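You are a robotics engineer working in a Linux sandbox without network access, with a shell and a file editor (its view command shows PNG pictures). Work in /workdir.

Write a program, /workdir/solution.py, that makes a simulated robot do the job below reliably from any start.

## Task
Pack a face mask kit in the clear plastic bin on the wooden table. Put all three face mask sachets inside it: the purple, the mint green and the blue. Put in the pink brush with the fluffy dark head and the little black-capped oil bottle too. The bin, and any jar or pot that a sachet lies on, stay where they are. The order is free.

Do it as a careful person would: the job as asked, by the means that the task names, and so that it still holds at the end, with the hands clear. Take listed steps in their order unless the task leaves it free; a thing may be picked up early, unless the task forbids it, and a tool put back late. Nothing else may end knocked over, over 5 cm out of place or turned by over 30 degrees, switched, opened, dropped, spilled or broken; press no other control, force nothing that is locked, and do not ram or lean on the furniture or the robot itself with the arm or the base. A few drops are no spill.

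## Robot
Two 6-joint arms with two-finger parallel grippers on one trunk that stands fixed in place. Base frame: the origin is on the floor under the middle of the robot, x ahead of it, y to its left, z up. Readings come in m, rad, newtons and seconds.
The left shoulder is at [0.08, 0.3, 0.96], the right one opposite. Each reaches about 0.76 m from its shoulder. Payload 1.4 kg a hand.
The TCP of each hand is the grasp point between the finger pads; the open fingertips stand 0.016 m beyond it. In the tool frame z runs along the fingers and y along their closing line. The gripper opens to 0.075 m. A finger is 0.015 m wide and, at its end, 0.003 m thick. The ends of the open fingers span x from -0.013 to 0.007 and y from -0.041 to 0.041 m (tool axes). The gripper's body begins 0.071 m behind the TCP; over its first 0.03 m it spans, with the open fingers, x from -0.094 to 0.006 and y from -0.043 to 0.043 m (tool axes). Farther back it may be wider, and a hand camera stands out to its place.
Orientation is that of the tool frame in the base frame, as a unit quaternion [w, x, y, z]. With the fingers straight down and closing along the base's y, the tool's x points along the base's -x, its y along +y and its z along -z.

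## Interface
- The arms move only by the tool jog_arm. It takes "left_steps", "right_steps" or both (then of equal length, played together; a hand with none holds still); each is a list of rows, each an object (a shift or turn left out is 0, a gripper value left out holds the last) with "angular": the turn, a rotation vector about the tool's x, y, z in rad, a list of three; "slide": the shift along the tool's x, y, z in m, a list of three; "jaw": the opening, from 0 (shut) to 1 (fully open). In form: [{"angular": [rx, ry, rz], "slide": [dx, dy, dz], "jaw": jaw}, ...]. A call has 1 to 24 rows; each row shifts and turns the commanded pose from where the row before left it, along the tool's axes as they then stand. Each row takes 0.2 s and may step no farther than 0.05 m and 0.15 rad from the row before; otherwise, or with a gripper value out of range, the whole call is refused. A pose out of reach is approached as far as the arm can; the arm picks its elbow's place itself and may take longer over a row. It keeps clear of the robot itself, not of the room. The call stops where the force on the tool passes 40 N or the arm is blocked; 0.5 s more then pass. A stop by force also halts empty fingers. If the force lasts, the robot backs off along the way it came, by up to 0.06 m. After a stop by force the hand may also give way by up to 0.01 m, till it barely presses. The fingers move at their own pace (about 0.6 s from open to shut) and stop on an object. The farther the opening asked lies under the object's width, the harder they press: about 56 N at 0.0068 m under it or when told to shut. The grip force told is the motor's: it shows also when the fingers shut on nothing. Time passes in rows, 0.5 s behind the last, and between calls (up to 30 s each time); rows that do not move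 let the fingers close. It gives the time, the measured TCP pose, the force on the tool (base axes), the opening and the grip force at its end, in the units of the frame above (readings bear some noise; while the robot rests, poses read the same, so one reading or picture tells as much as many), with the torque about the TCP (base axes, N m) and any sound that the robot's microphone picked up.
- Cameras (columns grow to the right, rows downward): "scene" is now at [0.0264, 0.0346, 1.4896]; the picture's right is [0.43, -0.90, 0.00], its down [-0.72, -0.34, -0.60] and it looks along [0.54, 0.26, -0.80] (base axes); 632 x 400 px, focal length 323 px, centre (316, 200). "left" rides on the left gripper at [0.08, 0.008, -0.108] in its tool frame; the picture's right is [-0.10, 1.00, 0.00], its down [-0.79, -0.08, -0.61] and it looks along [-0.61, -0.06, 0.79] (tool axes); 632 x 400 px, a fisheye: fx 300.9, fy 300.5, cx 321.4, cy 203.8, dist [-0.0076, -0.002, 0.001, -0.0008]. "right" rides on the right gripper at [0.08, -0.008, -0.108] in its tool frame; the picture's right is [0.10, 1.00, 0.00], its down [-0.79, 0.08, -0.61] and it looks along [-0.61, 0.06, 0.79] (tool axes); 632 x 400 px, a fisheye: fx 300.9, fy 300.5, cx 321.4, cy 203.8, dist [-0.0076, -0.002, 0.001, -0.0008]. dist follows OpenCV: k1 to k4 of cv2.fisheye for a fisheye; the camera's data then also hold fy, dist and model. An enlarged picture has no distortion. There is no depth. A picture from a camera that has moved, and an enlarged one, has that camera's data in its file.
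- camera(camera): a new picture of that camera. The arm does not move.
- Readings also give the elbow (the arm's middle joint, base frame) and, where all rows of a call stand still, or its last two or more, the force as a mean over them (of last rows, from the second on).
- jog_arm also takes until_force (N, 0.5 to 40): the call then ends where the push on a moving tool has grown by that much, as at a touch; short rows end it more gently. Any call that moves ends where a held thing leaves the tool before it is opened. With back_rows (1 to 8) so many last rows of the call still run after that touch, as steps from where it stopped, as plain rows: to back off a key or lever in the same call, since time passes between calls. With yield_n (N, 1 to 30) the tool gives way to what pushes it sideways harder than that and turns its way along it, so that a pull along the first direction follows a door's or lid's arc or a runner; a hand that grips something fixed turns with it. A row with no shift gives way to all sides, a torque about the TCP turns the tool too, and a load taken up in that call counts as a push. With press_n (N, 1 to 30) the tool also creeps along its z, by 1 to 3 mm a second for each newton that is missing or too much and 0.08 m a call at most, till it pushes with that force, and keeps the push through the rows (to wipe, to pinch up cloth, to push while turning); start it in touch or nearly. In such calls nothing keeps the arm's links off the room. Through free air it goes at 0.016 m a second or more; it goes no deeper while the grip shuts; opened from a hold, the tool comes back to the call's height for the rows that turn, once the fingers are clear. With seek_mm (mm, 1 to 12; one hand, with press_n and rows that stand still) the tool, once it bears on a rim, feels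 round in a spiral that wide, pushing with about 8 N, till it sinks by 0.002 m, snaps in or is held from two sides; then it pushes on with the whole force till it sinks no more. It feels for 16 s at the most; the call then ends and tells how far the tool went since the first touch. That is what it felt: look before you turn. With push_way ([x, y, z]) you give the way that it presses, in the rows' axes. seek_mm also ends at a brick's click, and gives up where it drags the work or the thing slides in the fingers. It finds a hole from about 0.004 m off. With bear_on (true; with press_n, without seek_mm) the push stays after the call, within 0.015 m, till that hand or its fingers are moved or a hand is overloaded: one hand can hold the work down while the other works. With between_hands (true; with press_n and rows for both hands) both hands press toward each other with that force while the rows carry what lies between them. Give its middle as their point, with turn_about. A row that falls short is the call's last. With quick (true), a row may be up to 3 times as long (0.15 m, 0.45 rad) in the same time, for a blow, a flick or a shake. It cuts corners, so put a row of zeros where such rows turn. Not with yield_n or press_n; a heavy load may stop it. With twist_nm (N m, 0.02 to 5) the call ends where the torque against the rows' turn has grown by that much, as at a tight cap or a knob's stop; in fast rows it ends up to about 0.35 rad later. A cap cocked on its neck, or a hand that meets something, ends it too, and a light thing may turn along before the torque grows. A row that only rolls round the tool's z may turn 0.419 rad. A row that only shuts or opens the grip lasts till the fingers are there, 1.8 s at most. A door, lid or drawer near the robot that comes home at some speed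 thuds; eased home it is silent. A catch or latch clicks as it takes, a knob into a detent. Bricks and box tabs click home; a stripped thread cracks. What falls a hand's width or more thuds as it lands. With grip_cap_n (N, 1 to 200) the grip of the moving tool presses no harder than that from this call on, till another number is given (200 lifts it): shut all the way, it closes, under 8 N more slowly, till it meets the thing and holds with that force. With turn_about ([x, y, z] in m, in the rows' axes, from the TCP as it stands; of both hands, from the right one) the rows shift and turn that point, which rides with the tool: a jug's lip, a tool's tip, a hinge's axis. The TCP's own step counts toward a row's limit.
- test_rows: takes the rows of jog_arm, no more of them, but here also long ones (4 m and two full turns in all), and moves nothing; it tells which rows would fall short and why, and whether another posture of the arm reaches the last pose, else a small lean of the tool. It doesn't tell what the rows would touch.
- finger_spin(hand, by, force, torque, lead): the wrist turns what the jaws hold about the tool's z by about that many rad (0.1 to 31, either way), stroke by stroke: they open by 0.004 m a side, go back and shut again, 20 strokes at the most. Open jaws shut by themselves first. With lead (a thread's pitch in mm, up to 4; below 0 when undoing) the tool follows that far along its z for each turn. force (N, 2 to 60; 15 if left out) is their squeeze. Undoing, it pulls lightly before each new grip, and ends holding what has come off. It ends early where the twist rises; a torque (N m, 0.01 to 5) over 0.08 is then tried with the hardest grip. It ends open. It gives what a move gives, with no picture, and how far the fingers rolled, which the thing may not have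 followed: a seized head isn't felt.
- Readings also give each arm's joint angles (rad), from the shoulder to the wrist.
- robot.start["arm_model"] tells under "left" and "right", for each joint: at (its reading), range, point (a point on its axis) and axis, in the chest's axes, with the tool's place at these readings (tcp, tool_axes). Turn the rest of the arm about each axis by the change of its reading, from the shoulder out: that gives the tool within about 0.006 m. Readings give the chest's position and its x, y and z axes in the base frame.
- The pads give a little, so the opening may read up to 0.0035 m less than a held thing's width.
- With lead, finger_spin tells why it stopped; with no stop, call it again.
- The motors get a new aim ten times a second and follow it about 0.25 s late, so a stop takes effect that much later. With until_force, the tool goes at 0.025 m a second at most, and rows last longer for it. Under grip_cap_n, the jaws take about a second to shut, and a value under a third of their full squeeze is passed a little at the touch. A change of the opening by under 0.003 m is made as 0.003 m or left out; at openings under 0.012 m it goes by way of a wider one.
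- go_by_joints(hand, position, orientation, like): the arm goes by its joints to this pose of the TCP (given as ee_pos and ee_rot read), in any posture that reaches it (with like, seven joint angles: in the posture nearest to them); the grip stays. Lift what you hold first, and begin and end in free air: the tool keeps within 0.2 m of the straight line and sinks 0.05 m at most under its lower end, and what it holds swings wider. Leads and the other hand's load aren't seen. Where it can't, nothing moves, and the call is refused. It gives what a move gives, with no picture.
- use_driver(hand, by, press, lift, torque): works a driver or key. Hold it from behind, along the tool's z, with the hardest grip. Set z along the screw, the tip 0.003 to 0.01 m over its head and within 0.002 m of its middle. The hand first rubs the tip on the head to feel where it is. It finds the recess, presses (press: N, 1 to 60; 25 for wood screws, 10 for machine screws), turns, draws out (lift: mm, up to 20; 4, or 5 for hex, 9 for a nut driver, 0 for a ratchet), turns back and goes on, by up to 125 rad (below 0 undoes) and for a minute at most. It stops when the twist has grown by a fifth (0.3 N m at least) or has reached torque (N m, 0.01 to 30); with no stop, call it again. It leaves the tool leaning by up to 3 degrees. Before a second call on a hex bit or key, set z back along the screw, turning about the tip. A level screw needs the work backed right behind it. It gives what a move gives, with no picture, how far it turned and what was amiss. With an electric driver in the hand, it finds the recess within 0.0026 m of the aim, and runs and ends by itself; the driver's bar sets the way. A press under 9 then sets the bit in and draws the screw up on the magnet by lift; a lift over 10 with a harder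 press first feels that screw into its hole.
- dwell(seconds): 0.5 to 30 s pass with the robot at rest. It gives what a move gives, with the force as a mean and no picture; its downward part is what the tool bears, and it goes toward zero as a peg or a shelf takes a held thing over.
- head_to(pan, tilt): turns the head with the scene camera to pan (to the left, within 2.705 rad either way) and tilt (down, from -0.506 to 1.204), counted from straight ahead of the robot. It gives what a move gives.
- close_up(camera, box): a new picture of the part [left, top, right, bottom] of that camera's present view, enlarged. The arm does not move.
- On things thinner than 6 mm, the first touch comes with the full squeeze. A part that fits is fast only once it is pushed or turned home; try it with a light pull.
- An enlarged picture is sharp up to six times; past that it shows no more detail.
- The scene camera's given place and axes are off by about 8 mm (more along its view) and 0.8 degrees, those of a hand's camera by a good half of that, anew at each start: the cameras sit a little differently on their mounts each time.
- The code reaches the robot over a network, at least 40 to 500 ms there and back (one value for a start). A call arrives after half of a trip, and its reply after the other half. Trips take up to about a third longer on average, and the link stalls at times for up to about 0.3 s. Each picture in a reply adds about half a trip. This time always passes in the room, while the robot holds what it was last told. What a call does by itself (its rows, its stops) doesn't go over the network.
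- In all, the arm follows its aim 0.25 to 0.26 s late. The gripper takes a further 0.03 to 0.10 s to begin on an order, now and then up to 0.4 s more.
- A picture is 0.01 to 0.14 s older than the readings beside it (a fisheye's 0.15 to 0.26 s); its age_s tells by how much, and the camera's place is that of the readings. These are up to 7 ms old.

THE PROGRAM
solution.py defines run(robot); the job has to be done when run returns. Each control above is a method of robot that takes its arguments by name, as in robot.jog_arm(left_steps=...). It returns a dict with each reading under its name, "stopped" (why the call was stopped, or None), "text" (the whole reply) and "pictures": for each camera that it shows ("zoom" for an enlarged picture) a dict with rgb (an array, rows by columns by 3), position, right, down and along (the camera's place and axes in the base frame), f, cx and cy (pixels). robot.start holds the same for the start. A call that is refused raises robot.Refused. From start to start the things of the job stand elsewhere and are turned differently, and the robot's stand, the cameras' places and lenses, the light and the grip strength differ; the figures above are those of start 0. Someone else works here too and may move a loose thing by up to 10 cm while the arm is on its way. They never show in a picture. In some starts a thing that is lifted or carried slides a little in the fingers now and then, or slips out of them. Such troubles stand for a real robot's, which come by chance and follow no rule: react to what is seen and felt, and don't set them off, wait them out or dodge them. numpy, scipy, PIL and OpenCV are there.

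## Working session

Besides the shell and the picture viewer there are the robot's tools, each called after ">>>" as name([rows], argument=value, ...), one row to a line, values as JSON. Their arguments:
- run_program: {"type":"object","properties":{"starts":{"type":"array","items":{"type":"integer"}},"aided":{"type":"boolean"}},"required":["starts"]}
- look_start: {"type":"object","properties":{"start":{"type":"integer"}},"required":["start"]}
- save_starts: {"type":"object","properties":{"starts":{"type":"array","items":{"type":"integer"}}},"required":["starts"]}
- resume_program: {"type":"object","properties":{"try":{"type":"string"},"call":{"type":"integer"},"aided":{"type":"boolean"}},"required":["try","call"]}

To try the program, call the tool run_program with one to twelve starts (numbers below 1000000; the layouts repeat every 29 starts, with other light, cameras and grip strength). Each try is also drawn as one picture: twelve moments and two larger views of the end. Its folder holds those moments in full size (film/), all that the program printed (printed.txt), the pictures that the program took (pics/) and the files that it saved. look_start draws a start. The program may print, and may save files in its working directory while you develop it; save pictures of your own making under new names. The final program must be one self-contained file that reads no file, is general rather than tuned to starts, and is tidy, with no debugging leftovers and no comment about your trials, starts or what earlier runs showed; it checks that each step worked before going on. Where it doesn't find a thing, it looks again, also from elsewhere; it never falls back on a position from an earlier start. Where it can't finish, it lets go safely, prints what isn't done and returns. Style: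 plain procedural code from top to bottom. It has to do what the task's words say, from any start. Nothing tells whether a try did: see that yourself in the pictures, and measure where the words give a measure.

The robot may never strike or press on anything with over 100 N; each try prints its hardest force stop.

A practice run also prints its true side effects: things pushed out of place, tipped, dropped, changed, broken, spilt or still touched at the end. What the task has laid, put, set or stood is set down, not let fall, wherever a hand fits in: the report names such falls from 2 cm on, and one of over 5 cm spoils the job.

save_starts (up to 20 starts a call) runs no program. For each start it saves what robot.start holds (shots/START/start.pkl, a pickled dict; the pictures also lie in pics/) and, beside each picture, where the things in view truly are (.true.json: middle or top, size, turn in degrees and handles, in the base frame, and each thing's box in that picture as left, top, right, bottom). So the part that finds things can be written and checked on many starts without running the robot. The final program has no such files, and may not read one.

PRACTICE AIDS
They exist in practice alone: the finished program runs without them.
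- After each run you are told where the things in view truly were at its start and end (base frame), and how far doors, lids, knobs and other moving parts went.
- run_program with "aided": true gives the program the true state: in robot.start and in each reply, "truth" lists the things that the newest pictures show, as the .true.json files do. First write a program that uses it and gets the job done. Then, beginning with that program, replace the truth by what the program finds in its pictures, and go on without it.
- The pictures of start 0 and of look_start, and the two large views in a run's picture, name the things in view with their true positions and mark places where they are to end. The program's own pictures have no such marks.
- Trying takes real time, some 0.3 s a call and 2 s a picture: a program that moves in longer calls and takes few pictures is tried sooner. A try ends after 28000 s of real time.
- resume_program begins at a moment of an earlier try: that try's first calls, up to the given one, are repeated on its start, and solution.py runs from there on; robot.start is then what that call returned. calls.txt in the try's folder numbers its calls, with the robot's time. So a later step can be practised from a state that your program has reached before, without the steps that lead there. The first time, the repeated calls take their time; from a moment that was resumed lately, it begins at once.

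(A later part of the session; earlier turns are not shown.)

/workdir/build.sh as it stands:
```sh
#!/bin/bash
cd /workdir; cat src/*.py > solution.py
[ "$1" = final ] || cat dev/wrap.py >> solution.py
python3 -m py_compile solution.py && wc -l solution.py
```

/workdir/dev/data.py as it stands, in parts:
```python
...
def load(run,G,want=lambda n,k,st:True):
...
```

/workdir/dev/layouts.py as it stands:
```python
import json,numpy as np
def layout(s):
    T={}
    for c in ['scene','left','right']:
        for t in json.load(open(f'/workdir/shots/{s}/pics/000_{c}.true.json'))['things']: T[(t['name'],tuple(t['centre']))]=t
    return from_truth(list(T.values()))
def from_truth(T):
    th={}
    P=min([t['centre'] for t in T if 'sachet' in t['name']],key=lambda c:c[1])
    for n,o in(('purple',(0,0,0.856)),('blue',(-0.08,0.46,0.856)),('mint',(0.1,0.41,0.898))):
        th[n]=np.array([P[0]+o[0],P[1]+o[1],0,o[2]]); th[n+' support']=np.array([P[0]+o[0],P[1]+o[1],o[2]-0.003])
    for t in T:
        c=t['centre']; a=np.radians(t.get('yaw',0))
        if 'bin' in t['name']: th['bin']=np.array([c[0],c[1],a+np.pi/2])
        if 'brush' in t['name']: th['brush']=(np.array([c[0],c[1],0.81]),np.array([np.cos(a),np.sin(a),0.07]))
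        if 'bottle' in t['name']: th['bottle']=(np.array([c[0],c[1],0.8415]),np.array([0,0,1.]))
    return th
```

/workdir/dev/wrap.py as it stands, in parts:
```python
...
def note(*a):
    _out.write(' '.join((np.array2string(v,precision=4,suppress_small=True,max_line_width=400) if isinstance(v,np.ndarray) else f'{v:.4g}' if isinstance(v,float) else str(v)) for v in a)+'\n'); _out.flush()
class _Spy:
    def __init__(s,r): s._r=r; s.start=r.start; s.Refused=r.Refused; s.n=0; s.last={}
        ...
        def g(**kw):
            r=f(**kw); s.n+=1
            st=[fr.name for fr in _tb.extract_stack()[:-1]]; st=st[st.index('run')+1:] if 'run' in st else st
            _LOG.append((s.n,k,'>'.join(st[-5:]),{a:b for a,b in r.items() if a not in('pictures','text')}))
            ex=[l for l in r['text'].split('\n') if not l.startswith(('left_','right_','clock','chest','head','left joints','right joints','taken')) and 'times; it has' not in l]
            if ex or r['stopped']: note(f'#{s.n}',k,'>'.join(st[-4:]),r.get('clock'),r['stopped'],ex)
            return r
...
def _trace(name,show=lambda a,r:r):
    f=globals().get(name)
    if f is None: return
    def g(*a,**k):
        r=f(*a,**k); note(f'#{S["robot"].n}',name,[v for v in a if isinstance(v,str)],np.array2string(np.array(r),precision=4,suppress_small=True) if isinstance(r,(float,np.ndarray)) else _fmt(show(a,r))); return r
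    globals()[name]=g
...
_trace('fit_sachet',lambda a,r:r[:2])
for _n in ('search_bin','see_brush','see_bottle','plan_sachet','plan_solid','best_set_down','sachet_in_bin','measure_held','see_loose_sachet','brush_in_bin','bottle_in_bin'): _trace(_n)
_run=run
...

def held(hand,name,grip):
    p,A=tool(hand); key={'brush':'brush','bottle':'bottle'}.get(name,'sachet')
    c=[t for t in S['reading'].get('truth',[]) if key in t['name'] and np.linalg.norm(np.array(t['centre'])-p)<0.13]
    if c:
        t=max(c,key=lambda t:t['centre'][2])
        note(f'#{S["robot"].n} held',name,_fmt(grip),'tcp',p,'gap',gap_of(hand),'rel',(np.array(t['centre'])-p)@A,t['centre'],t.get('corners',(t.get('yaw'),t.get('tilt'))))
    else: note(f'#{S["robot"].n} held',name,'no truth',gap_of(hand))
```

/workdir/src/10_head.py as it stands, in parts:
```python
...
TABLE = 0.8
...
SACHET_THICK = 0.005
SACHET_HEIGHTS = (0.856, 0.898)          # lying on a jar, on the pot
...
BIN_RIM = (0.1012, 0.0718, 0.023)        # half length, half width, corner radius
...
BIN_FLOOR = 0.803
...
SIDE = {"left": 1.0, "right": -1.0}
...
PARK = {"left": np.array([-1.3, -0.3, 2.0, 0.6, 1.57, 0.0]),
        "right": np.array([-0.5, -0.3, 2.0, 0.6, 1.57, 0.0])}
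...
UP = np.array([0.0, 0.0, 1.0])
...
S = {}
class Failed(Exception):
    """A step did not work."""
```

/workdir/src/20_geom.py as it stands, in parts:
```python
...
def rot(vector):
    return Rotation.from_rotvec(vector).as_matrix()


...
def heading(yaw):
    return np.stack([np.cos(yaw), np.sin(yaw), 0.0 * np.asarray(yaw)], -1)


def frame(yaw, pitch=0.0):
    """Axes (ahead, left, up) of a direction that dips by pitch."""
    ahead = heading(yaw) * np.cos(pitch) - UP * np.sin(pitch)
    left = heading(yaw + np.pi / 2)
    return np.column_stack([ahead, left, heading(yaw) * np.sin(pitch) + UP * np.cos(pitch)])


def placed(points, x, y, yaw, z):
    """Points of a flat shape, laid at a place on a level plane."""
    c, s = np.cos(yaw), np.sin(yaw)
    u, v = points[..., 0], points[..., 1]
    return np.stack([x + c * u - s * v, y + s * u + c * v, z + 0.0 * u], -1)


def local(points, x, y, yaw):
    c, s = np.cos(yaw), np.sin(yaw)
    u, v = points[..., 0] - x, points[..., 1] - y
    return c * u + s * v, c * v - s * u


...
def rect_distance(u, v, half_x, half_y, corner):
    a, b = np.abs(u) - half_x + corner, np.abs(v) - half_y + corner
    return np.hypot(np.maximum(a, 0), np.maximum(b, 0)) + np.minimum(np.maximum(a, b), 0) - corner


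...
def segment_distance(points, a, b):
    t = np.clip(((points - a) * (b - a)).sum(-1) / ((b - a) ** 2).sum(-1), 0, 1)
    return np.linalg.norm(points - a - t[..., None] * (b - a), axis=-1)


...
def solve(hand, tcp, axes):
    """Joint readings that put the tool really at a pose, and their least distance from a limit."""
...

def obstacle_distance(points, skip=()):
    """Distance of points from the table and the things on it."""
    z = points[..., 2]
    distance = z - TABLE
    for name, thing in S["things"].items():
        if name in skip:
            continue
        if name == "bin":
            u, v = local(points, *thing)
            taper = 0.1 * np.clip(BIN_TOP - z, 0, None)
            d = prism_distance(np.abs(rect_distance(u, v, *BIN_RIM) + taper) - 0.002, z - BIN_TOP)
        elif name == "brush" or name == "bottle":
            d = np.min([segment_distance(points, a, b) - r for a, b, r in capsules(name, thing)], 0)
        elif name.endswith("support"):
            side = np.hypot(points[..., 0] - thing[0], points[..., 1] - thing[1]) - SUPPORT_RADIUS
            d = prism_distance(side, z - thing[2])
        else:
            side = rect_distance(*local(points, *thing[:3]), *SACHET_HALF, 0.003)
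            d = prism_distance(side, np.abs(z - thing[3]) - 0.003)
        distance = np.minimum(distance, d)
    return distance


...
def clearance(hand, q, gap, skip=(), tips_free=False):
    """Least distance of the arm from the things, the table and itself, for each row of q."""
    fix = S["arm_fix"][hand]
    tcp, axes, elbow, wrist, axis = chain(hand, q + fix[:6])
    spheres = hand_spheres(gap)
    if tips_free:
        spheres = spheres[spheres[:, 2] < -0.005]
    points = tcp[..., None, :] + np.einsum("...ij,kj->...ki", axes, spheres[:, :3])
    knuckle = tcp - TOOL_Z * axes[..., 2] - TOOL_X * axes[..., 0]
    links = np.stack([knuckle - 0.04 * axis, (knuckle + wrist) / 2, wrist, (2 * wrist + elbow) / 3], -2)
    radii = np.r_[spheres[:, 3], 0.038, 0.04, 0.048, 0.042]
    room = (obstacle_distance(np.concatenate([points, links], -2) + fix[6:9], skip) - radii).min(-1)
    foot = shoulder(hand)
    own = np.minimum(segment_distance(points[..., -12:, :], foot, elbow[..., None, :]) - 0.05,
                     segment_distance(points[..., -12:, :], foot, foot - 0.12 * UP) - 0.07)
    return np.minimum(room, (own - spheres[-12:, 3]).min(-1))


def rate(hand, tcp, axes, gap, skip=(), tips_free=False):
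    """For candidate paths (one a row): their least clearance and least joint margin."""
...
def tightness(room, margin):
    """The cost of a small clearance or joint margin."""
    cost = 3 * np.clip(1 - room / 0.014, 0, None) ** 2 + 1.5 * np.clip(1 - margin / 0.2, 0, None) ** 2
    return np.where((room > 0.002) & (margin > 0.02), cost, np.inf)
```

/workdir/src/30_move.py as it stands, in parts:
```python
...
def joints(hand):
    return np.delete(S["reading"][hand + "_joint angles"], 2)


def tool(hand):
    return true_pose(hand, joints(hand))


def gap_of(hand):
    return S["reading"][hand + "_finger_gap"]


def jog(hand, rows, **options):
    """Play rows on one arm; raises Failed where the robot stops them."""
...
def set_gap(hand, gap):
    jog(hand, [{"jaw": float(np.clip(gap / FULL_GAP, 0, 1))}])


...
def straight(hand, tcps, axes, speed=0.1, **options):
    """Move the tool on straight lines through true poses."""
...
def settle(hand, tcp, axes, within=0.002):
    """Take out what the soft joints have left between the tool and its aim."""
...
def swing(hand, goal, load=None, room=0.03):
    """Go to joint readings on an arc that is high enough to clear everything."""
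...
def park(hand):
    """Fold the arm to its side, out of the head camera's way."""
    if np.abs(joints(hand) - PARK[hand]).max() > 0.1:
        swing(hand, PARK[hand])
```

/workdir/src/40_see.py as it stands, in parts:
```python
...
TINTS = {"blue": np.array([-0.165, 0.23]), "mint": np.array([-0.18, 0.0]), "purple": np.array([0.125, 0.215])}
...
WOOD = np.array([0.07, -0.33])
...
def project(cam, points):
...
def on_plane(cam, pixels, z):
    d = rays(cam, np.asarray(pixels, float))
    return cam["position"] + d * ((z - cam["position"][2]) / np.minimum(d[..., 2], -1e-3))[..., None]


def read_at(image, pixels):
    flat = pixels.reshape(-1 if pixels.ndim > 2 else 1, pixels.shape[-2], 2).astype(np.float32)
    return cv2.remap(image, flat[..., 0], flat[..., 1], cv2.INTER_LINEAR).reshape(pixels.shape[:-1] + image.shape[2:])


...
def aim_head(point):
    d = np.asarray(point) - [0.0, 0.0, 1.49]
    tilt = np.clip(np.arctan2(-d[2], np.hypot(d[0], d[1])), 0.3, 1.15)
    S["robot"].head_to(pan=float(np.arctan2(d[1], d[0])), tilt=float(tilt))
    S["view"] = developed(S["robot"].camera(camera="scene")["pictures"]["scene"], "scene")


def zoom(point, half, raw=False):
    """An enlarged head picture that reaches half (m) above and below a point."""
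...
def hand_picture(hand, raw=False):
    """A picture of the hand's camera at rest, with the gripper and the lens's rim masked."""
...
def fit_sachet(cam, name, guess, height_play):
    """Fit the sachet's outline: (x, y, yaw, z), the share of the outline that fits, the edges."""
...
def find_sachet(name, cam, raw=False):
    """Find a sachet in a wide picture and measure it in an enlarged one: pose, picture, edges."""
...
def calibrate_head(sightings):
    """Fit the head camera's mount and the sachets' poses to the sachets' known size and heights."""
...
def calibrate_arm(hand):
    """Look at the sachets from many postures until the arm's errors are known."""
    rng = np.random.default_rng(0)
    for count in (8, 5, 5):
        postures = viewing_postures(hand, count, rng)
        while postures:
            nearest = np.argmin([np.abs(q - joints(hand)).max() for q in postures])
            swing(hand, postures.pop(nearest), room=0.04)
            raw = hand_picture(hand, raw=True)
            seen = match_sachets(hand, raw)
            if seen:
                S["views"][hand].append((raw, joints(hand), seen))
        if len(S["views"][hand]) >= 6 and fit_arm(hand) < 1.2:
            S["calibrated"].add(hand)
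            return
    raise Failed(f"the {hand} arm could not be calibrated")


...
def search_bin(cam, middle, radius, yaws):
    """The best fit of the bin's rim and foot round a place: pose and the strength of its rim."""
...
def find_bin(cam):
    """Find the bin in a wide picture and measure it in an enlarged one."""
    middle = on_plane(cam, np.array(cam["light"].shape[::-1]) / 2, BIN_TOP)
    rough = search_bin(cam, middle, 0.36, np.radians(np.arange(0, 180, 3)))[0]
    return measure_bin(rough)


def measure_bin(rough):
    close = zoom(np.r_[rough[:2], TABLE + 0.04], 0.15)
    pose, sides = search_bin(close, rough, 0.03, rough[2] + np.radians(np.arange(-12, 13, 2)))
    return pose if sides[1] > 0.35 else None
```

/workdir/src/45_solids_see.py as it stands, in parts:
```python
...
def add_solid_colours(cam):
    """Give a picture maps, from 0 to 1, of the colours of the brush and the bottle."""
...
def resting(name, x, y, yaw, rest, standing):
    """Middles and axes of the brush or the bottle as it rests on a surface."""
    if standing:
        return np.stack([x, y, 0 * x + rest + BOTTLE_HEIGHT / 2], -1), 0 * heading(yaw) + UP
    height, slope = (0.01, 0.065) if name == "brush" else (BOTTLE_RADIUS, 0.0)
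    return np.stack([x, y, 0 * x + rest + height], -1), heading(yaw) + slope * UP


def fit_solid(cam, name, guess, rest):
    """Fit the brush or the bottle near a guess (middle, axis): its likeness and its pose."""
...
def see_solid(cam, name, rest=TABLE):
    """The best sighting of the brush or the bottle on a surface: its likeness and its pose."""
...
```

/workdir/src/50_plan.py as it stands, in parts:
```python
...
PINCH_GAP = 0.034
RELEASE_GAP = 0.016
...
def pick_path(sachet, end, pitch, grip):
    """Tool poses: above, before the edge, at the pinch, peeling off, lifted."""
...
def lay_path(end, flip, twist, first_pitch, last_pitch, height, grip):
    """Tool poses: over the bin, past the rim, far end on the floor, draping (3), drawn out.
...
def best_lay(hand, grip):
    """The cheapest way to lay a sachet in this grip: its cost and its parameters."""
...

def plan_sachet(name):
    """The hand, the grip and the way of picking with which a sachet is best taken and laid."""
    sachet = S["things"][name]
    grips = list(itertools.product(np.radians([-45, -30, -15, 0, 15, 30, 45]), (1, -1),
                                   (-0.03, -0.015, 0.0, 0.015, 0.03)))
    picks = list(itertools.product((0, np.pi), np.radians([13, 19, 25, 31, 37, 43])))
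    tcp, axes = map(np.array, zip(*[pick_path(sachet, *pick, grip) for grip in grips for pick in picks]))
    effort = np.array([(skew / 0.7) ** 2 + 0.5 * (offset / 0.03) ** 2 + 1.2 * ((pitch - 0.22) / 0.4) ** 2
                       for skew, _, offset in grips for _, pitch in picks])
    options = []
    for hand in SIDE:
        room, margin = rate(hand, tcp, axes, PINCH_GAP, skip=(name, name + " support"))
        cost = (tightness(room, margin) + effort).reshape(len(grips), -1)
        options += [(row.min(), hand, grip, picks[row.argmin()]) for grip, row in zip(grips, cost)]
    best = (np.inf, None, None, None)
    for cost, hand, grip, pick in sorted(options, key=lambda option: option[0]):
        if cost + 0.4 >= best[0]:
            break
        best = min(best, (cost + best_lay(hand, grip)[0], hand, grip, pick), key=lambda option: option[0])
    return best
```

View /workdir/m.png

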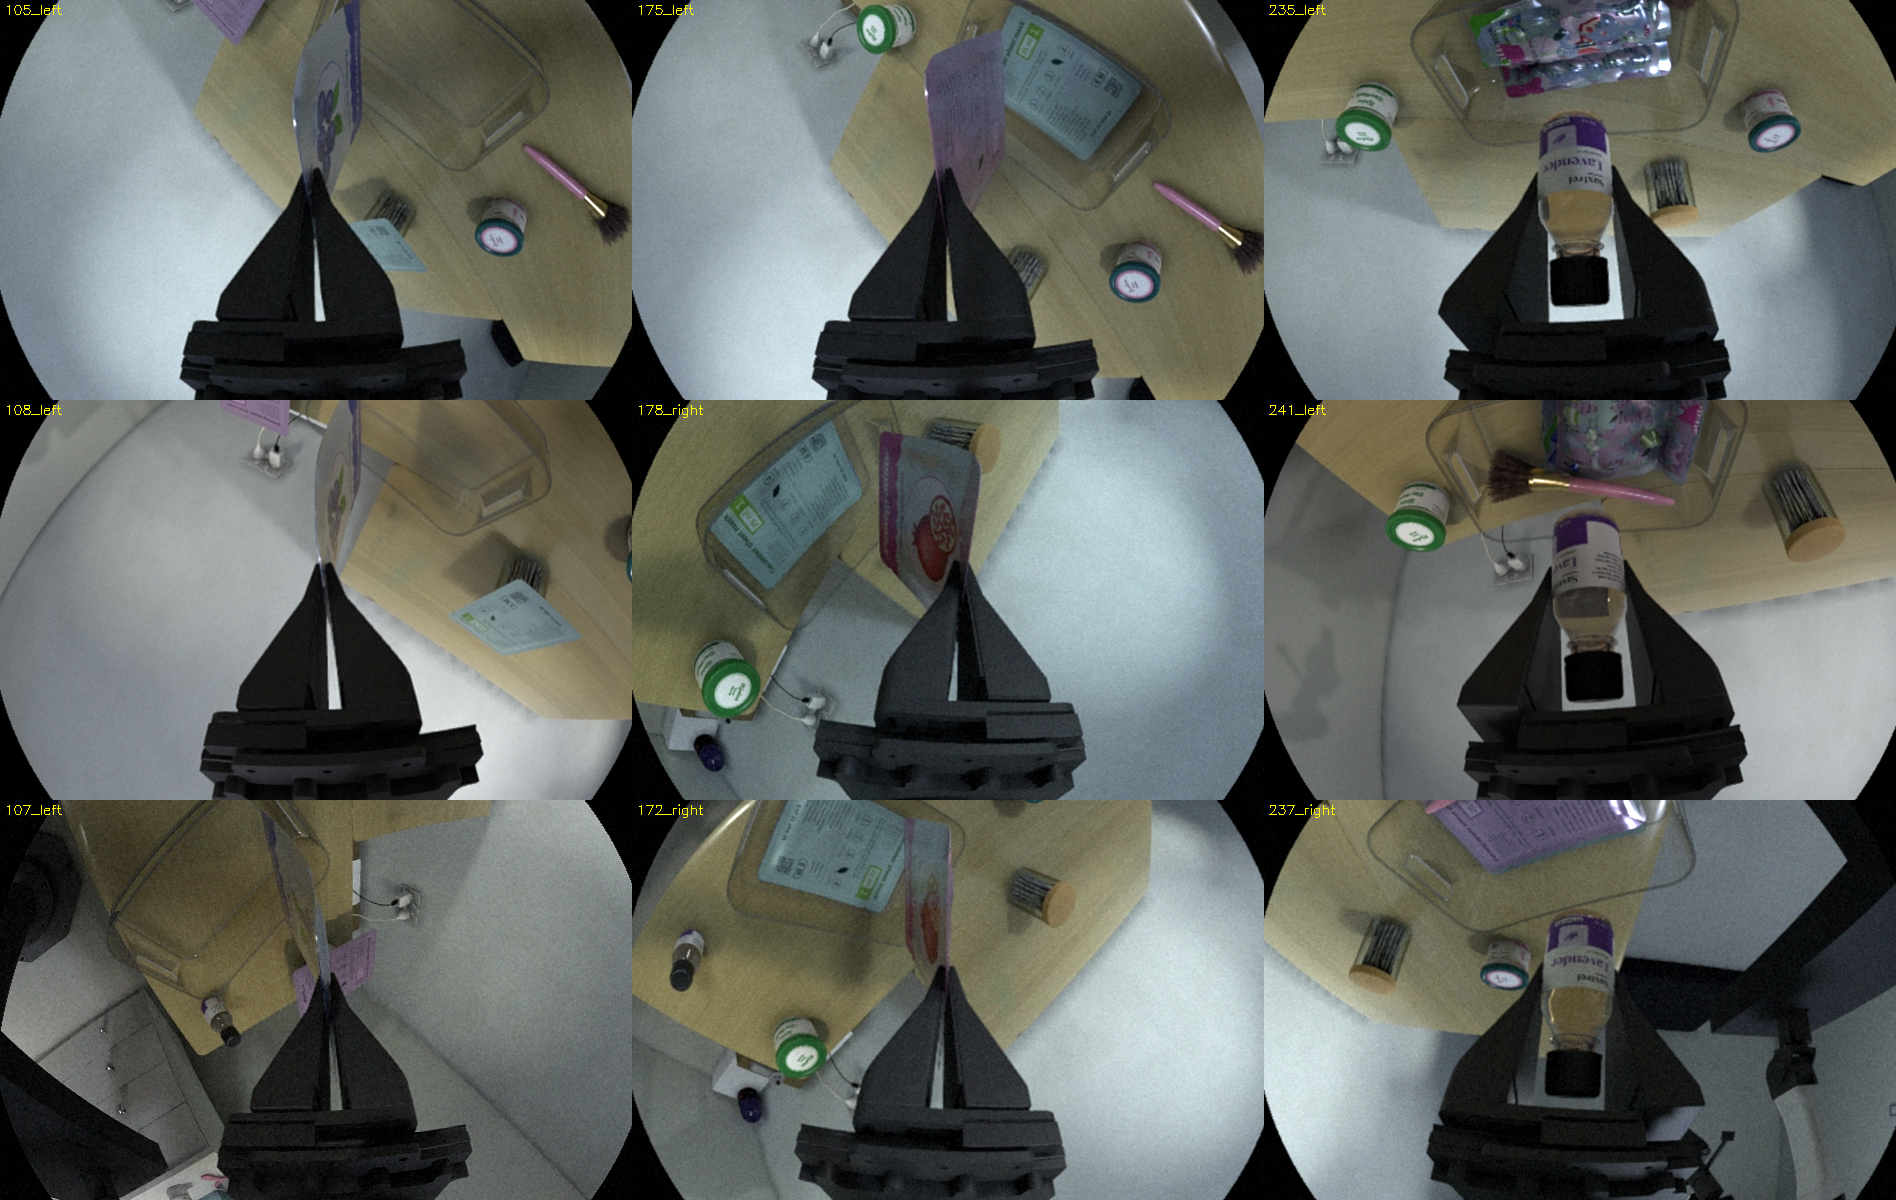

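```bash
cd /workdir && cp -r src dev/src_v16 && cat > src/60_solids.py <<'P'
# ---------------------------------------------------------------- planning for the brush and the bottle

TAKE_GAP = {"brush": 0.04, "bottle": 0.062}
LEAVE_GAP = {"brush": 0.025, "bottle": 0.046}
CARRY = 0.125
SOFT_DROP = 0.008        # left free over the sachets, which crumple when they are pressed


def top_grip(yaw, lean, sign):
    """Tool axes that point down, lean towards a heading and close across it."""
    z = heading(yaw) * np.sin(lean) - UP * np.cos(lean)
    y = sign * heading(yaw + np.pi / 2)
    return np.column_stack([np.cross(y, z), y, z])


def tip_depth(axes, gap):
    """How far the lowest corner of the fingertips lies below the TCP."""
    corners = np.array(list(itertools.product((-0.01, 0.007), (-gap / 2 - 0.003, gap / 2 + 0.003), (0.016,))))
    return -(corners @ axes[2]).min()


def take_path(name, yaw, grip):
    """Tool poses: far from the thing, nearer (2), at the grip, lifted."""
    lean, sign, shift = grip
    axes = top_grip(yaw, lean, sign)
    tcp = S["things"][name][0] + shift * heading(yaw)
    tcp[2] = max(tcp[2], TABLE + tip_depth(axes, TAKE_GAP[name]) + 0.0015)
    tcp = np.array([tcp - back * axes[:, 2] for back in (0.12, 0.06, 0.025, 0.0)] + [tcp + CARRY * UP])
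    return tcp, np.array([axes] * len(tcp))


def set_down_path(load, place, roll):
    """Tool poses from high over a place (x, y, yaw, height of the surface) down to the release."""
    name, (x, y, yaw, rest) = load["name"], place
    axes = rot(roll * heading(yaw)) @ top_grip(yaw, *load["grip"][:2])
    tcp = resting(name, x, y, yaw, rest, load["standing"])[0] - axes @ load["offset"]
    tcp[2] = max(tcp[2], rest + tip_depth(axes, LEAVE_GAP[name])) + (SOFT_DROP if rest > TABLE else 0.002)
    tcp = tcp + np.array([[CARRY], [0.06], [0.02], [0.0]]) * UP
    return tcp, np.array([axes] * len(tcp))


def solid_load(name, grip, tcp, axes):
    """The brush or the bottle as a tool at this pose holds it."""
    middle, axis = S["things"][name]
    under = np.array([a + t * (b - a) - r * UP for a, b, r in capsules(name, (middle, axis)) for t in (0, 0.5, 1)])
    return {"name": name, "grip": grip, "standing": axis[2] > 0.7, "offset": (middle - tcp) @ axes * [1, 0, 1],
            "points": (under - tcp) @ axes}


def elbow_room(name, places, standing):
    """How far the brush or the bottle would be from all other things at each of these places."""
    middles, axes = resting(name, *places[:, :3].T, places[0, 3], standing)
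    return np.min([obstacle_distance(a + t * (b - a), (name,), floor=0.0) - r
                   for a, b, r in capsules(name, (middles, axes)) for t in (0, 0.25, 0.5, 0.75, 1)], 0)


def bin_places(name, standing):
    """The roomiest places on the sachets in the bin, each with its cost."""
    x, y, yaw = S["things"]["bin"]
    turns = [0.0] if standing else np.radians(np.arange(0, 180, 10))
    grid = np.array(list(itertools.product(np.linspace(-0.045, 0.045, 7), np.linspace(-0.03, 0.03, 5), turns)))
    places = np.column_stack([placed(grid, x, y, yaw, 0)[:, :2], yaw + grid[:, 2], np.full(len(grid), stack_top())])
    room = elbow_room(name, places, standing)
    cost = 3 * np.clip(1 - room / 0.016, 0, None) ** 2 + 6 * np.abs(grid[:, 0]) + 6 * np.abs(grid[:, 1])
    turns = np.radians(np.arange(0, 360, 30 if standing else 180))
    return [(places[i] + [0, 0, turn, 0], cost[i]) for i in np.argsort(cost)[:5 if standing else 8] for turn in turns]


def best_take(hand, name, grip):
    """The cheapest heading in which this grip takes the thing: its cost and the heading."""
    axis = S["things"][name][1]
    standing = axis[2] > 0.7
    yaws = np.radians(np.arange(0, 360, 15)) if standing else [np.arctan2(axis[1], axis[0])]
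    tcp, axes = map(np.array, zip(*[take_path(name, yaw, grip) for yaw in yaws]))
    cost = tightness(*rate(hand, tcp, axes, TAKE_GAP[name], (name,), tips_free=not standing))
    return cost.min(), yaws[cost.argmin()]


def best_set_down(hand, load, places):
    """The cheapest way to set a load down at one of these places: its cost, the place and the roll."""
    rolls = [0.0] if load["standing"] else [0.0, 0.25, -0.25, 0.5, -0.5]
    ways = [(place, roll, cost + 2 * abs(roll)) for place, cost in places for roll in rolls]
    tcp, axes = map(np.array, zip(*[set_down_path(load, place, roll) for place, roll, _ in ways]))
    cost = tightness(*rate(hand, tcp, axes, LEAVE_GAP[load["name"]], (load["name"],), tips_free=not load["standing"]))
    cost += [way[2] for way in ways]
    return cost.min(), *ways[cost.argmin()][:2]


def plan_solid(name, places):
    """The hand and the grip (lean, sign, shift) with which the brush or the bottle best gets to a place."""
    standing = S["things"][name][1][2] > 0.7
    leans = np.radians([0, 15, 30, 42] if standing else [0, 15, -15, 28, -28, 40, -40])
    shifts = (0.0, -0.02, -0.04) if name == "brush" else (0.0,)
    best = (np.inf, None, None)
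    for shift, lean, sign, hand in itertools.product(shifts, leans, (1, -1), SIDE):
        grip, cost = (lean, sign, shift), 1.5 * abs(lean) + 50 * abs(shift)
        if cost < best[0]:
            take_cost, yaw = best_take(hand, name, grip)
            cost += take_cost
        if cost < best[0]:
            tcp, axes = take_path(name, yaw, grip)
            cost += best_set_down(hand, solid_load(name, grip, tcp[3], axes[3]), places)[0]
        if cost < best[0]:
            best = (cost, hand, grip)
    return best


P
python3 - <<'P'
s=open('/workdir/src/20_geom.py').read()
s=s.replace('''def obstacle_distance(points, skip=()):
    """Distance of points from the table and the things on it."""
    z = points[..., 2]
    distance = z - TABLE
''','''def stack_top():
    return BIN_FLOOR + 0.0036 * sum(name in TINTS for name in S["packed"])


def obstacle_distance(points, skip=(), floor=TABLE):
    """Distance of points from the table and the things on it."""
    z = points[..., 2]
    distance = z - floor
''')
s=s.replace('''    if tips_free:
        spheres = spheres[spheres[:, 2] < -0.005]
    points = tcp[..., None, :] + np.einsum("...ij,kj->...ki", axes, spheres[:, :3])
''','''    points = tcp[..., None, :] + np.einsum("...ij,kj->...ki", axes, spheres[:, :3])
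    if tips_free:
        points[..., spheres[:, 2] > -0.005, 2] += 0.014
''')
open('/workdir/src/20_geom.py','w').write(s)
P
cat > t11.py <<'P'
import glob,time,sys
for f in sorted(glob.glob('src/*.py'))[:-1]: exec(open(f).read())
exec(open('dev/layouts.py').read())
for s in (map(int,sys.argv[1:]) if sys.argv[1:] else range(29)):
    S.update(things=layout(s),packed=list(TINTS),arm_fix={h:np.zeros(15) for h in SIDE}); o=f'{s:2d}'; t=time.time()
    for n in TINTS: del S['things'][n]
    for n in('brush','bottle'):
        st=n=='bottle'; places=bin_places(n,st); c,h,g=plan_solid(n,places)
        if h is None: o+=f' | {n} NONE'
        else:
            tc,yaw=best_take(h,n,g); tcp,axes=take_path(n,yaw,g); lc,pl,roll=best_set_down(h,solid_load(n,g,tcp[3],axes[3]),places)
            u,v=local(pl,*S['things']['bin'])
            o+=f' | {h[0]} {c:.1f} (take {tc:.1f} set {lc:.1f}) lean{np.degrees(g[0]):.0f} s{g[1]} sh{g[2]} roll{roll} uv {u*1e3:.0f},{v*1e3:.0f} {np.degrees(pl[2]-S["things"]["bin"][2]):.0f}'
            S['things'][n]=resting(n,*pl,st)
        S['packed'].append(n)
    print(o,'%.1fs'%(time.time()-t),flush=True)
P
OMP_NUM_THREADS=1 python3 t11.py
```

```text
 0 | l 0.6 (take 0.0 set 0.2) lean15 s1 sh0.0 roll0.0 uv 0,0 330 | l 0.8 (take 0.0 set 0.4) lean15 s1 sh0.0 roll0.0 uv 30,30 300 0.4s
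 1 | l 2.1 (take 0.0 set 1.7) lean-15 s-1 sh0.0 roll0.5 uv 0,-15 160 | l 1.3 (take 0.0 set 0.2) lean42 s1 sh0.0 roll0.0 uv -0,30 270 1.1s
 2 | l 0.6 (take 0.0 set 0.2) lean-15 s-1 sh0.0 roll0.0 uv 0,0 150 | r 0.8 (take 0.0 set 0.4) lean15 s1 sh0.0 roll0.0 uv -30,-30 60 0.3s
 3 | l 0.9 (take 0.0 set 0.2) lean-28 s-1 sh0.0 roll0.0 uv 0,0 210 | l 1.1 (take 0.0 set 0.4) lean30 s1 sh0.0 roll0.0 uv -30,30 90 0.9s
 4 | l 2.0 (take 0.0 set 1.2) lean28 s1 sh0.0 roll0.25 uv -0,0 30 | l 1.3 (take 0.0 set 0.5) lean30 s1 sh0.0 roll0.0 uv 30,-30 90 1.4s
 5 | l 0.9 (take 0.0 set 0.2) lean-28 s-1 sh0.0 roll0.0 uv 0,-0 30 | l 1.2 (take 0.0 set 0.4) lean30 s1 sh0.0 roll0.0 uv 30,-30 240 0.8s
 6 | l 0.7 (take 0.0 set 0.3) lean15 s1 sh0.0 roll0.0 uv 0,0 330 | l 1.3 (take 0.1 set 0.4) lean30 s1 sh0.0 roll0.0 uv -30,-30 270 0.8s
 7 | l 0.3 (take 0.0 set 0.3) lean0 s-1 sh0.0 roll0.0 uv 0,0 30 | l 0.8 (take 0.0 set 0.4) lean15 s1 sh0.0 roll0.0 uv -30,30 270 0.5s
 8 | l 0.9 (take 0.0 set 0.2) lean-28 s-1 sh0.0 roll0.0 uv 0,-0 330 | l 1.2 (take 0.0 set 0.5) lean30 s1 sh0.0 roll0.0 uv 30,30 120 0.7s
 9 | l 1.2 (take 0.0 set 0.4) lean28 s1 sh0.0 roll0.0 uv 0,0 30 | l 1.3 (take 0.0 set 0.5) lean30 s1 sh0.0 roll0.0 uv -45,30 60 1.1s
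10 | l 0.9 (take 0.0 set 0.2) lean-28 s-1 sh0.0 roll0.0 uv -0,0 330 | l 1.5 (take 0.1 set 0.4) lean42 s1 sh0.0 roll0.0 uv -30,-30 90 0.9s
11 | l 0.9 (take 0.4 set 0.4) lean0 s-1 sh0.0 roll0.0 uv -0,0 150 | l 1.1 (take 0.0 set 0.4) lean30 s1 sh0.0 roll0.0 uv -30,-30 90 0.8s
12 | l 0.9 (take 0.0 set 0.2) lean28 s1 sh0.0 roll0.0 uv 0,0 210 | r 1.2 (take 0.0 set 0.5) lean30 s1 sh0.0 roll0.0 uv -45,30 270 0.8s
13 | l 2.0 (take 0.0 set 1.2) lean28 s1 sh0.0 roll-0.25 uv 0,0 330 | l 1.1 (take 0.0 set 0.4) lean30 s1 sh0.0 roll0.0 uv 30,30 270 1.5s
14 | l 2.0 (take 0.0 set 1.2) lean-28 s-1 sh0.0 roll-0.25 uv -0,0 210 | l 1.1 (take 0.0 set 0.4) lean30 s1 sh0.0 roll0.0 uv 30,-30 90 1.7s
15 | l 0.9 (take 0.0 set 0.2) lean28 s1 sh0.0 roll0.0 uv -0,0 30 | l 1.1 (take 0.3 set 0.4) lean15 s1 sh0.0 roll0.0 uv 30,-30 90 0.9s
16 | l 0.3 (take 0.0 set 0.3) lean0 s1 sh0.0 roll0.0 uv 0,0 150 | r 1.1 (take 0.0 set 0.4) lean30 s1 sh0.0 roll0.0 uv 30,30 90 0.7s
17 | l 0.3 (take 0.0 set 0.3) lean0 s1 sh0.0 roll0.0 uv 0,0 210 | l 1.1 (take 0.0 set 0.4) lean30 s1 sh0.0 roll0.0 uv -30,30 270 1.1s
18 | l 0.8 (take 0.1 set 0.3) lean15 s1 sh0.0 roll0.0 uv -0,0 150 | l 1.1 (take 0.0 set 0.4) lean30 s1 sh0.0 roll0.0 uv -30,-30 90 1.0s
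19 | l 2.6 (take 0.0 set 1.5) lean-40 s-1 sh0.0 roll0.5 uv -0,-15 200 | r 1.4 (take 0.0 set 0.3) lean42 s1 sh0.0 roll0.0 uv -30,15 30 1.0s
20 | l 0.9 (take 0.0 set 0.2) lean-28 s-1 sh0.0 roll0.0 uv 0,0 150 | l 1.1 (take 0.0 set 0.4) lean30 s1 sh0.0 roll0.0 uv -30,-30 270 1.0s
21 | l 0.6 (take 0.0 set 0.2) lean15 s1 sh0.0 roll0.0 uv -0,0 150 | l 1.2 (take 0.0 set 0.4) lean30 s1 sh0.0 roll0.0 uv -30,-30 90 1.0s
22 | l 0.7 (take 0.0 set 0.3) lean15 s1 sh0.0 roll0.0 uv 0,0 330 | l 1.0 (take 0.0 set 0.6) lean15 s1 sh0.0 roll0.0 uv -45,-15 330 0.6s
23 | l 0.9 (take 0.0 set 0.2) lean-28 s-1 sh0.0 roll0.0 uv 0,0 210 | l 1.2 (take 0.0 set 0.4) lean30 s1 sh0.0 roll0.0 uv -30,30 60 0.9s
24 | l 0.9 (take 0.0 set 0.2) lean28 s1 sh0.0 roll0.0 uv -0,0 150 | r 1.2 (take 0.0 set 0.4) lean30 s1 sh0.0 roll0.0 uv 30,30 120 0.7s
25 | l 2.2 (take 0.0 set 1.2) lean40 s1 sh0.0 roll0.25 uv 0,-0 160 | r 1.5 (take 0.0 set 0.4) lean42 s1 sh0.0 roll0.0 uv 30,30 270 1.4s
26 | l 0.9 (take 0.0 set 0.2) lean28 s1 sh0.0 roll0.0 uv 0,0 330 | l 1.1 (take 0.0 set 0.4) lean30 s1 sh0.0 roll0.0 uv -30,-30 270 1.1s
27 | l 2.0 (take 0.0 set 1.2) lean-28 s-1 sh0.0 roll-0.25 uv -0,0 210 | l 1.1 (take 0.0 set 0.4) lean30 s1 sh0.0 roll0.0 uv 30,-30 90 0.9s
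28 | l 0.6 (take 0.0 set 0.2) lean15 s1 sh0.0 roll0.0 uv -0,0 150 | l 0.8 (take 0.0 set 0.4) lean15 s1 sh0.0 roll0.0 uv -30,-30 60 0.5s
```

```bash
cd /workdir && cat > src/65_survey.py <<'P'
# ---------------------------------------------------------------- looking for the things

LOOKOUTS = ([0.5, 0.18], [0.52, 0.5], [0.52, -0.2], [0.35, 0.15], [0.75, 0.2])


def in_bin(point, margin=0.0):
    return rect_distance(*local(point, *S["things"]["bin"]), *BIN_RIM) < margin


def first_look():
    """Find the sachets, turning the head about if need be, and calibrate the head camera on them."""
    sightings = {}
    for spot in LOOKOUTS:
        aim_head(np.r_[spot, TABLE])
        view = S["view"]
        for name in TINTS:
            found = None if name in sightings else find_sachet(name, view, raw=True)
            if found:
                sightings[name] = found
        if len(sightings) == len(TINTS):
            break
    if not sightings:
        raise Failed("no sachet was found")
    calibrate_head(sightings)


def place_sachet(name, view):
    """Note where a sachet lies in this view, and on what."""
    if name in S["things"]:
        pose, share, _ = fit_sachet(view, name, S["things"][name], 1e-4)
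        if share > 0.6 and np.linalg.norm((pose - S["things"][name])[:2]) < 0.005:
            return True
    found = find_sachet(name, view)
    if found is None:
        return False
    pose, close, _ = found
    pose[3] = min(SACHET_HEIGHTS + (TABLE + SACHET_THICK / 2,), key=lambda z: abs(z - pose[3]))
    pose[:2] = on_plane(close, project(close, found[0][[0, 1, 3]]), pose[3])[:2]
    S["things"][name] = pose = fit_sachet(close, name, pose, 1e-4)[0]
    support = S["things"].get(name + " support")
    if pose[3] > TABLE + 0.02 and (support is None or np.linalg.norm((support - pose[:3])[:2]) > 0.03):
        S["things"][name + " support"] = pose[[0, 1, 3]] - 0.003 * UP
    return True


def place_solid(name, view):
    """Note where the brush or the bottle is, in the bin or on the table."""
    score, pose = see_solid(S["bin view"], name, stack_top())
    inside = score > 0.6 and in_bin(pose[0])
    if not inside:
        score, pose = see_solid(view, name)
        if score > 0.5:
            score, pose = see_solid(zoom(pose[0], 0.12), name)
        if score < 0.75 or in_bin(pose[0]):
            return False
    S["things"][name] = pose
    S["packed"] = [other for other in S["packed"] if other != name] + [name] * bool(inside)
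    return True


def place_bin(view):
    """Note where the bin is, and keep a close picture of it."""
    found = measure_bin(S["things"]["bin"]) if "bin" in S["things"] else None
    found = found or find_bin(view)
    if found:
        S["things"]["bin"], S["bin view"] = found
    return bool(found)


def survey(names):
    """Look with the head camera where the bin and these things are now; gives those that were not found."""
    missing = ["bin"] + list(names)
    for i, spot in enumerate(LOOKOUTS):
        if i or S.get("turned"):
            aim_head(np.r_[spot, TABLE])
        S["turned"] = i > 0
        view = zoom(np.r_[spot, TABLE], 0.28)
        if i == 0:
            S["table view"] = view
        if "bin" in missing and not place_bin(view):
            continue
        missing = [name for name in missing if name != "bin"
                   and not (place_sachet if name in TINTS else place_solid)(name, view)]
        if not missing:
            break
    if "bin" in missing:
        raise Failed("the bin was not found")
    for name in missing:
        S["things"].pop(name, None)
    return missing


def floor_change(before, after):
    """The share of the bin's floor whose colour differs between two (pose, picture) pairs of the bin."""
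    grid = np.dstack(np.meshgrid(np.linspace(-0.06, 0.06, 25), np.linspace(-0.04, 0.04, 17)))
    first, second = [read_at(cv2.blur(cam["tint"], (5, 5)), project(cam, placed(grid, *pose, stack_top())))
                     for pose, cam in (before, after)]
    return (np.linalg.norm(first - second, axis=2) > 0.09).mean()


def bin_stayed(hand):
    """Check with the hand's camera that the bin is where it was; else note its new place."""
    known = S["things"]["bin"]
    pose, sides = search_bin(hand_picture(hand), known, 0.12, known[2] + np.radians(np.arange(-30, 31, 3)))
    if np.linalg.norm((pose - known) * [1, 1, 0.15]) < 0.011:
        return True
    found = measure_bin(known) or measure_bin(pose)
    if found:
        pose = found[0]
    elif sides[2] < 0.4:
        return True
    S["things"]["bin"] = pose
    return np.linalg.norm((pose - known) * [1, 1, 0.15]) < 0.006


P
cat > src/70_job.py <<'P'
# ---------------------------------------------------------------- taking and setting down

SACHET_SQUEEZE = 5.0
SOLID_SQUEEZE = 40.0


def shut(hand, squeeze):
    jog(hand, [{"jaw": 0.0}, {}, {}, {}], grip_cap_n=squeeze)


def holds(hand, name):
    return gap_of(hand) > (0.0007 if name in TINTS else 0.007)


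def check_hold(hand, name):
    if not holds(hand, name):
        raise Failed("the fingers are empty")


def carry(hand, load, tcp, axes):
    swing(hand, solve(hand, tcp, axes)[0], load)
    settle(hand, tcp, axes, 0.003)
    check_hold(hand, load["name"])


def withdraw(hand):
    """Open the fingers a little, draw the hand back and up, and park it."""
    tcp, axes = tool(hand)
    if tcp[2] < 0.96 and np.abs(joints(hand) - PARK[hand]).max() > 0.2:
        set_gap(hand, gap_of(hand) + 0.012)
        straight(hand, tcp - 0.035 * axes[:, 2] + np.array([[0.005], [0.08]]) * UP, [axes, axes], 0.06)
    park(hand)


def take_sachet(name, hand, grip, pick):
    """Pinch a sachet by an end that overhangs its jar, and lift it."""
    set_gap(hand, PINCH_GAP)
    tcp, axes = pick_path(S["things"][name], *pick, grip)
    swing(hand, solve(hand, tcp[0], axes[0])[0])
    sachet, share, _ = fit_sachet(hand_picture(hand), name, S["things"][name], 1e-4)
    if share < 0.45 or np.linalg.norm((sachet - S["things"][name])[:3] * [1, 1, 0.08]) > 0.012:
        raise Failed("it has been moved")
    tcp, axes = pick_path(sachet, *pick, grip)
    straight(hand, tcp[1], axes[1])
    settle(hand, tcp[1], axes[1], 0.004)
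    straight(hand, tcp[2], axes[2], 0.05)
    settle(hand, tcp[2], axes[2], 0.003)
    shut(hand, SACHET_SQUEEZE)
    check_hold(hand, name)
    at, turned = tool(hand)
    level = frame(sachet[2] + pick[0], pick[1])
    grip = (np.arctan2(*(level.T @ turned[:, 2])[1::-1]), grip[1], (at[:2] - sachet[:2]) @ level[:2, 1])
    del S["things"][name]
    straight(hand, tcp[3:], axes[3:], 0.07)
    check_hold(hand, name)
    return {"name": name, "grip": grip}


def lay_sachet(hand, load):
    """Lower a hanging sachet into the bin and drape it on the floor."""
    for _ in range(3):
        tcp, axes = lay_path(*best_lay(hand, load["grip"])[1], load["grip"])
        carry(hand, load, tcp[0], axes[0])
        if bin_stayed(hand):
            break
    straight(hand, tcp[1], axes[1], 0.06)
    straight(hand, tcp[2], axes[2], 0.06)
    straight(hand, tcp[3:6], axes[3:6], 0.06)
    settle(hand, tcp[5], axes[5], 0.004)
    set_gap(hand, RELEASE_GAP)
    straight(hand, [tcp[6], tcp[6] + 0.06 * UP], [axes[6], axes[6]], 0.06)


def take_solid(name, hand, grip):
    """Grip the brush by its handle or the bottle by its body, and lift it."""
    set_gap(hand, TAKE_GAP[name])
    yaw = best_take(hand, name, grip)[1]
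    tcp, axes = take_path(name, yaw, grip)
    swing(hand, solve(hand, tcp[0], axes[0])[0])
    cam = hand_picture(hand)
    add_solid_colours(cam)
    score, seen = fit_solid(cam, name, S["things"][name], TABLE)
    if score < 0.6 or np.linalg.norm(np.subtract(seen, S["things"][name]) * [[1], [0.06]]) > 0.01:
        raise Failed("it has been moved")
    near = 1 if name == "bottle" else 2
    straight(hand, tcp[near], axes[near], 0.08)
    settle(hand, tcp[near], axes[near])
    straight(hand, tcp[3], axes[3], 0.05)
    settle(hand, tcp[3], axes[3])
    shut(hand, SOLID_SQUEEZE)
    check_hold(hand, name)
    load = solid_load(name, grip, *tool(hand))
    del S["things"][name]
    straight(hand, tcp[4], axes[4], 0.08)
    check_hold(hand, name)
    return load


def set_solid_down(hand, load, places=None):
    """Set the brush or the bottle down in the bin, or at one of these places on the table."""
    name = load["name"]
    for _ in range(3):
        tcp, axes = set_down_path(load, *best_set_down(hand, load, places or bin_places(name, load["standing"]))[1:])
        carry(hand, load, tcp[0], axes[0])
        if places or bin_stayed(hand):
            break
    straight(hand, tcp[2], axes[2], 0.07)
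    settle(hand, tcp[2], axes[2], 0.003)
    straight(hand, tcp[3] + (tcp[2] - tool(hand)[0]) * [-1, -1, 0], axes[3], 0.03)
    if tool(hand)[0][2] > tcp[3, 2] + 0.004:
        straight(hand, tcp[3] + 0.002 * UP, axes[3], 0.03)
    set_gap(hand, LEAVE_GAP[name])
    straight(hand, tcp[0], axes[0], 0.07)


# ---------------------------------------------------------------- the job

def places_aside(name, standing, tcp, axes):
    """Free places on the table, clear of a hand that works at this pose."""
    grid = np.array(list(itertools.product(np.arange(0.3, 0.75, 0.025), np.arange(-0.4, 0.7, 0.025), [0.0], [TABLE])))
    spots, view = grid[:, [0, 1, 3]], S["table view"]
    ring = spots[:, None] + (0.05 if standing else 0.1) * heading(np.linspace(0, 2 * np.pi, 24))
    wood = (np.linalg.norm(read_at(view["tint"], project(view, ring)) - WOOD, axis=2) < 0.17).mean(1) > 0.9
    away = segment_distance(spots[:, :2], tcp[:2], (tcp - 0.4 * axes[:, 2])[:2]) > (0.14 if standing else 0.2)
    grid = grid[wood & away & (elbow_room(name, grid, standing) > 0.065) & ~in_bin(spots)]
    cost = 2 * np.linalg.norm(grid[:, :2] - S["things"][name][0][:2], axis=1)
    return [(grid[i] + [0, 0, turn, 0], cost[i]) for i in np.argsort(cost)[:6] for turn in np.radians(range(0, 360, 45))]


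def move_solid(name, places=None):
    standing = S["things"][name][1][2] > 0.7
    _, hand, grip = plan_solid(name, places or bin_places(name, standing))
    if hand is None:
        raise Failed("no way to take it was found")
    set_solid_down(hand, take_solid(name, hand, grip), places)
    park(hand)


def make_way(sachet, cost):
    """Set the bottle or the brush aside if a sachet is much better taken without it."""
    for name in ("bottle", "brush"):
        if name not in S["things"] or name in S["packed"]:
            continue
        pose = S["things"].pop(name)
        free_cost, _, grip, pick = plan_sachet(sachet, min(cost - 1, 8.0))
        S["things"][name] = pose
        if grip is not None:
            tcp, axes = pick_path(S["things"][sachet], *pick, grip)
            places = places_aside(name, pose[1][2] > 0.7, tcp[2], axes[2])
            if places:
                move_solid(name, places)
                return True
    return False


def pack_sachet(name):
    cost, hand, grip, pick = plan_sachet(name)
    if cost > 3.5 and make_way(name, cost):
        return
    if hand is None:
        raise Failed("no way to take it was found")
    before = S["things"]["bin"], S["bin view"]
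    lay_sachet(hand, take_sachet(name, hand, grip, pick))
    park(hand)
    survey([])
    if floor_change(before, (S["things"]["bin"], S["bin view"])) > 0.3:
        S["packed"].append(name)


def run(robot):
    S.clear()
    S.update(robot=robot, reading=robot.start, things={}, packed=[], cast={}, head_fix=np.zeros(6),
             arm_fix={hand: np.zeros(15) for hand in SIDE}, views={hand: [] for hand in SIDE})
    names = list(TINTS) + ["brush", "bottle"]
    for hand in SIDE:
        tcp, axes = tool(hand)
        straight(hand, tcp + 0.09 * UP, axes, 0.2)
        park(hand)
    first_look()
    survey(names)
    for hand in ("right", "left"):
        calibrate_arm(hand)
        park(hand)
    for name in names:
        for _ in range(5):
            missing = survey([other for other in names if other not in TINTS or other not in S["packed"]])
            if name in missing or name in S["packed"]:
                break
            try:
                (pack_sachet if name in TINTS else move_solid)(name)
            except Failed:
                for hand in SIDE:
                    withdraw(hand)
            if name in S["packed"]:
                break
    print("not packed:", [name for name in names if name not in S["packed"]])
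P
python3 - <<'P'
s=open('/workdir/src/40_see.py').read()
s=s.replace('''            S["calibrated"].add(hand)
''','')
s=s.replace('''    return pose if sides[1] > 0.35 else None''','''    return (pose, close) if sides[1] > 0.35 else None''')
s=s.replace('''def measure_bin(rough):
''','''def measure_bin(rough):
    """The bin's pose and the enlarged picture that shows it, if it is near this rough pose."""
''')
open('/workdir/src/40_see.py','w').write(s)
s=open('/workdir/src/50_plan.py').read()
s=s.replace("def plan_sachet(name):","def plan_sachet(name, limit=np.inf):").replace("best = (np.inf, None, None, None)","best = (limit, None, None, None)")
open('/workdir/src/50_plan.py','w').write(s)
s=open('/workdir/src/65_survey.py').read()
s=s.replace('''    pose, close, _ = found
    pose[3] = min(SACHET_HEIGHTS + (TABLE + SACHET_THICK / 2,), key=lambda z: abs(z - pose[3]))
    pose[:2] = on_plane(close, project(close, found[0][[0, 1, 3]]), pose[3])[:2]
    S["things"][name] = pose = fit_sachet(close, name, pose, 1e-4)[0]
''','''    rough, close, _ = found
    height = min(SACHET_HEIGHTS + (TABLE + SACHET_THICK / 2,), key=lambda z: abs(z - rough[3]))
    x, y, _ = on_plane(close, project(close, rough[[0, 1, 3]]), height)
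    S["things"][name] = pose = fit_sachet(close, name, np.array([x, y, rough[2], height]), 1e-4)[0]
''').replace("(support - pose[:3])[:2]","support[:2] - pose[:2]")
open('/workdir/src/65_survey.py','w').write(s)
s=open('/workdir/src/70_job.py').read()
s=s.replace("straight(hand, tcp[3] + (tcp[2] - tool(hand)[0]) * [-1, -1, 0], axes[3], 0.03)","straight(hand, tcp[3], axes[3], 0.03)")
open('/workdir/src/70_job.py','w').write(s)
s=open('/workdir/dev/wrap.py').read()
s=s[:s.index('def held(')]
s=s.replace("for _n in ('search_bin','see_brush','see_bottle','plan_sachet','plan_solid','best_set_down','sachet_in_bin','measure_held','see_loose_sachet','brush_in_bin','bottle_in_bin'): _trace(_n)",
"""for _n in ('search_bin','see_solid','plan_sachet','plan_solid','floor_change','bin_stayed','survey','make_way','overhang','held_pose','see_loose_sachet'): _trace(_n)
_trace('take_solid'); _trace('take_sachet')
def _finit(s,*a):
    Exception.__init__(s,*a); note(f'#{S["robot"].n} FAILED',*a,'in','>'.join([f.name for f in _tb.extract_stack()[:-1]][-4:]))
Failed.__init__=_finit""")
open('/workdir/dev/wrap.py','w').write(s)
P
./build.sh
```

```text
1431 solution.py
```

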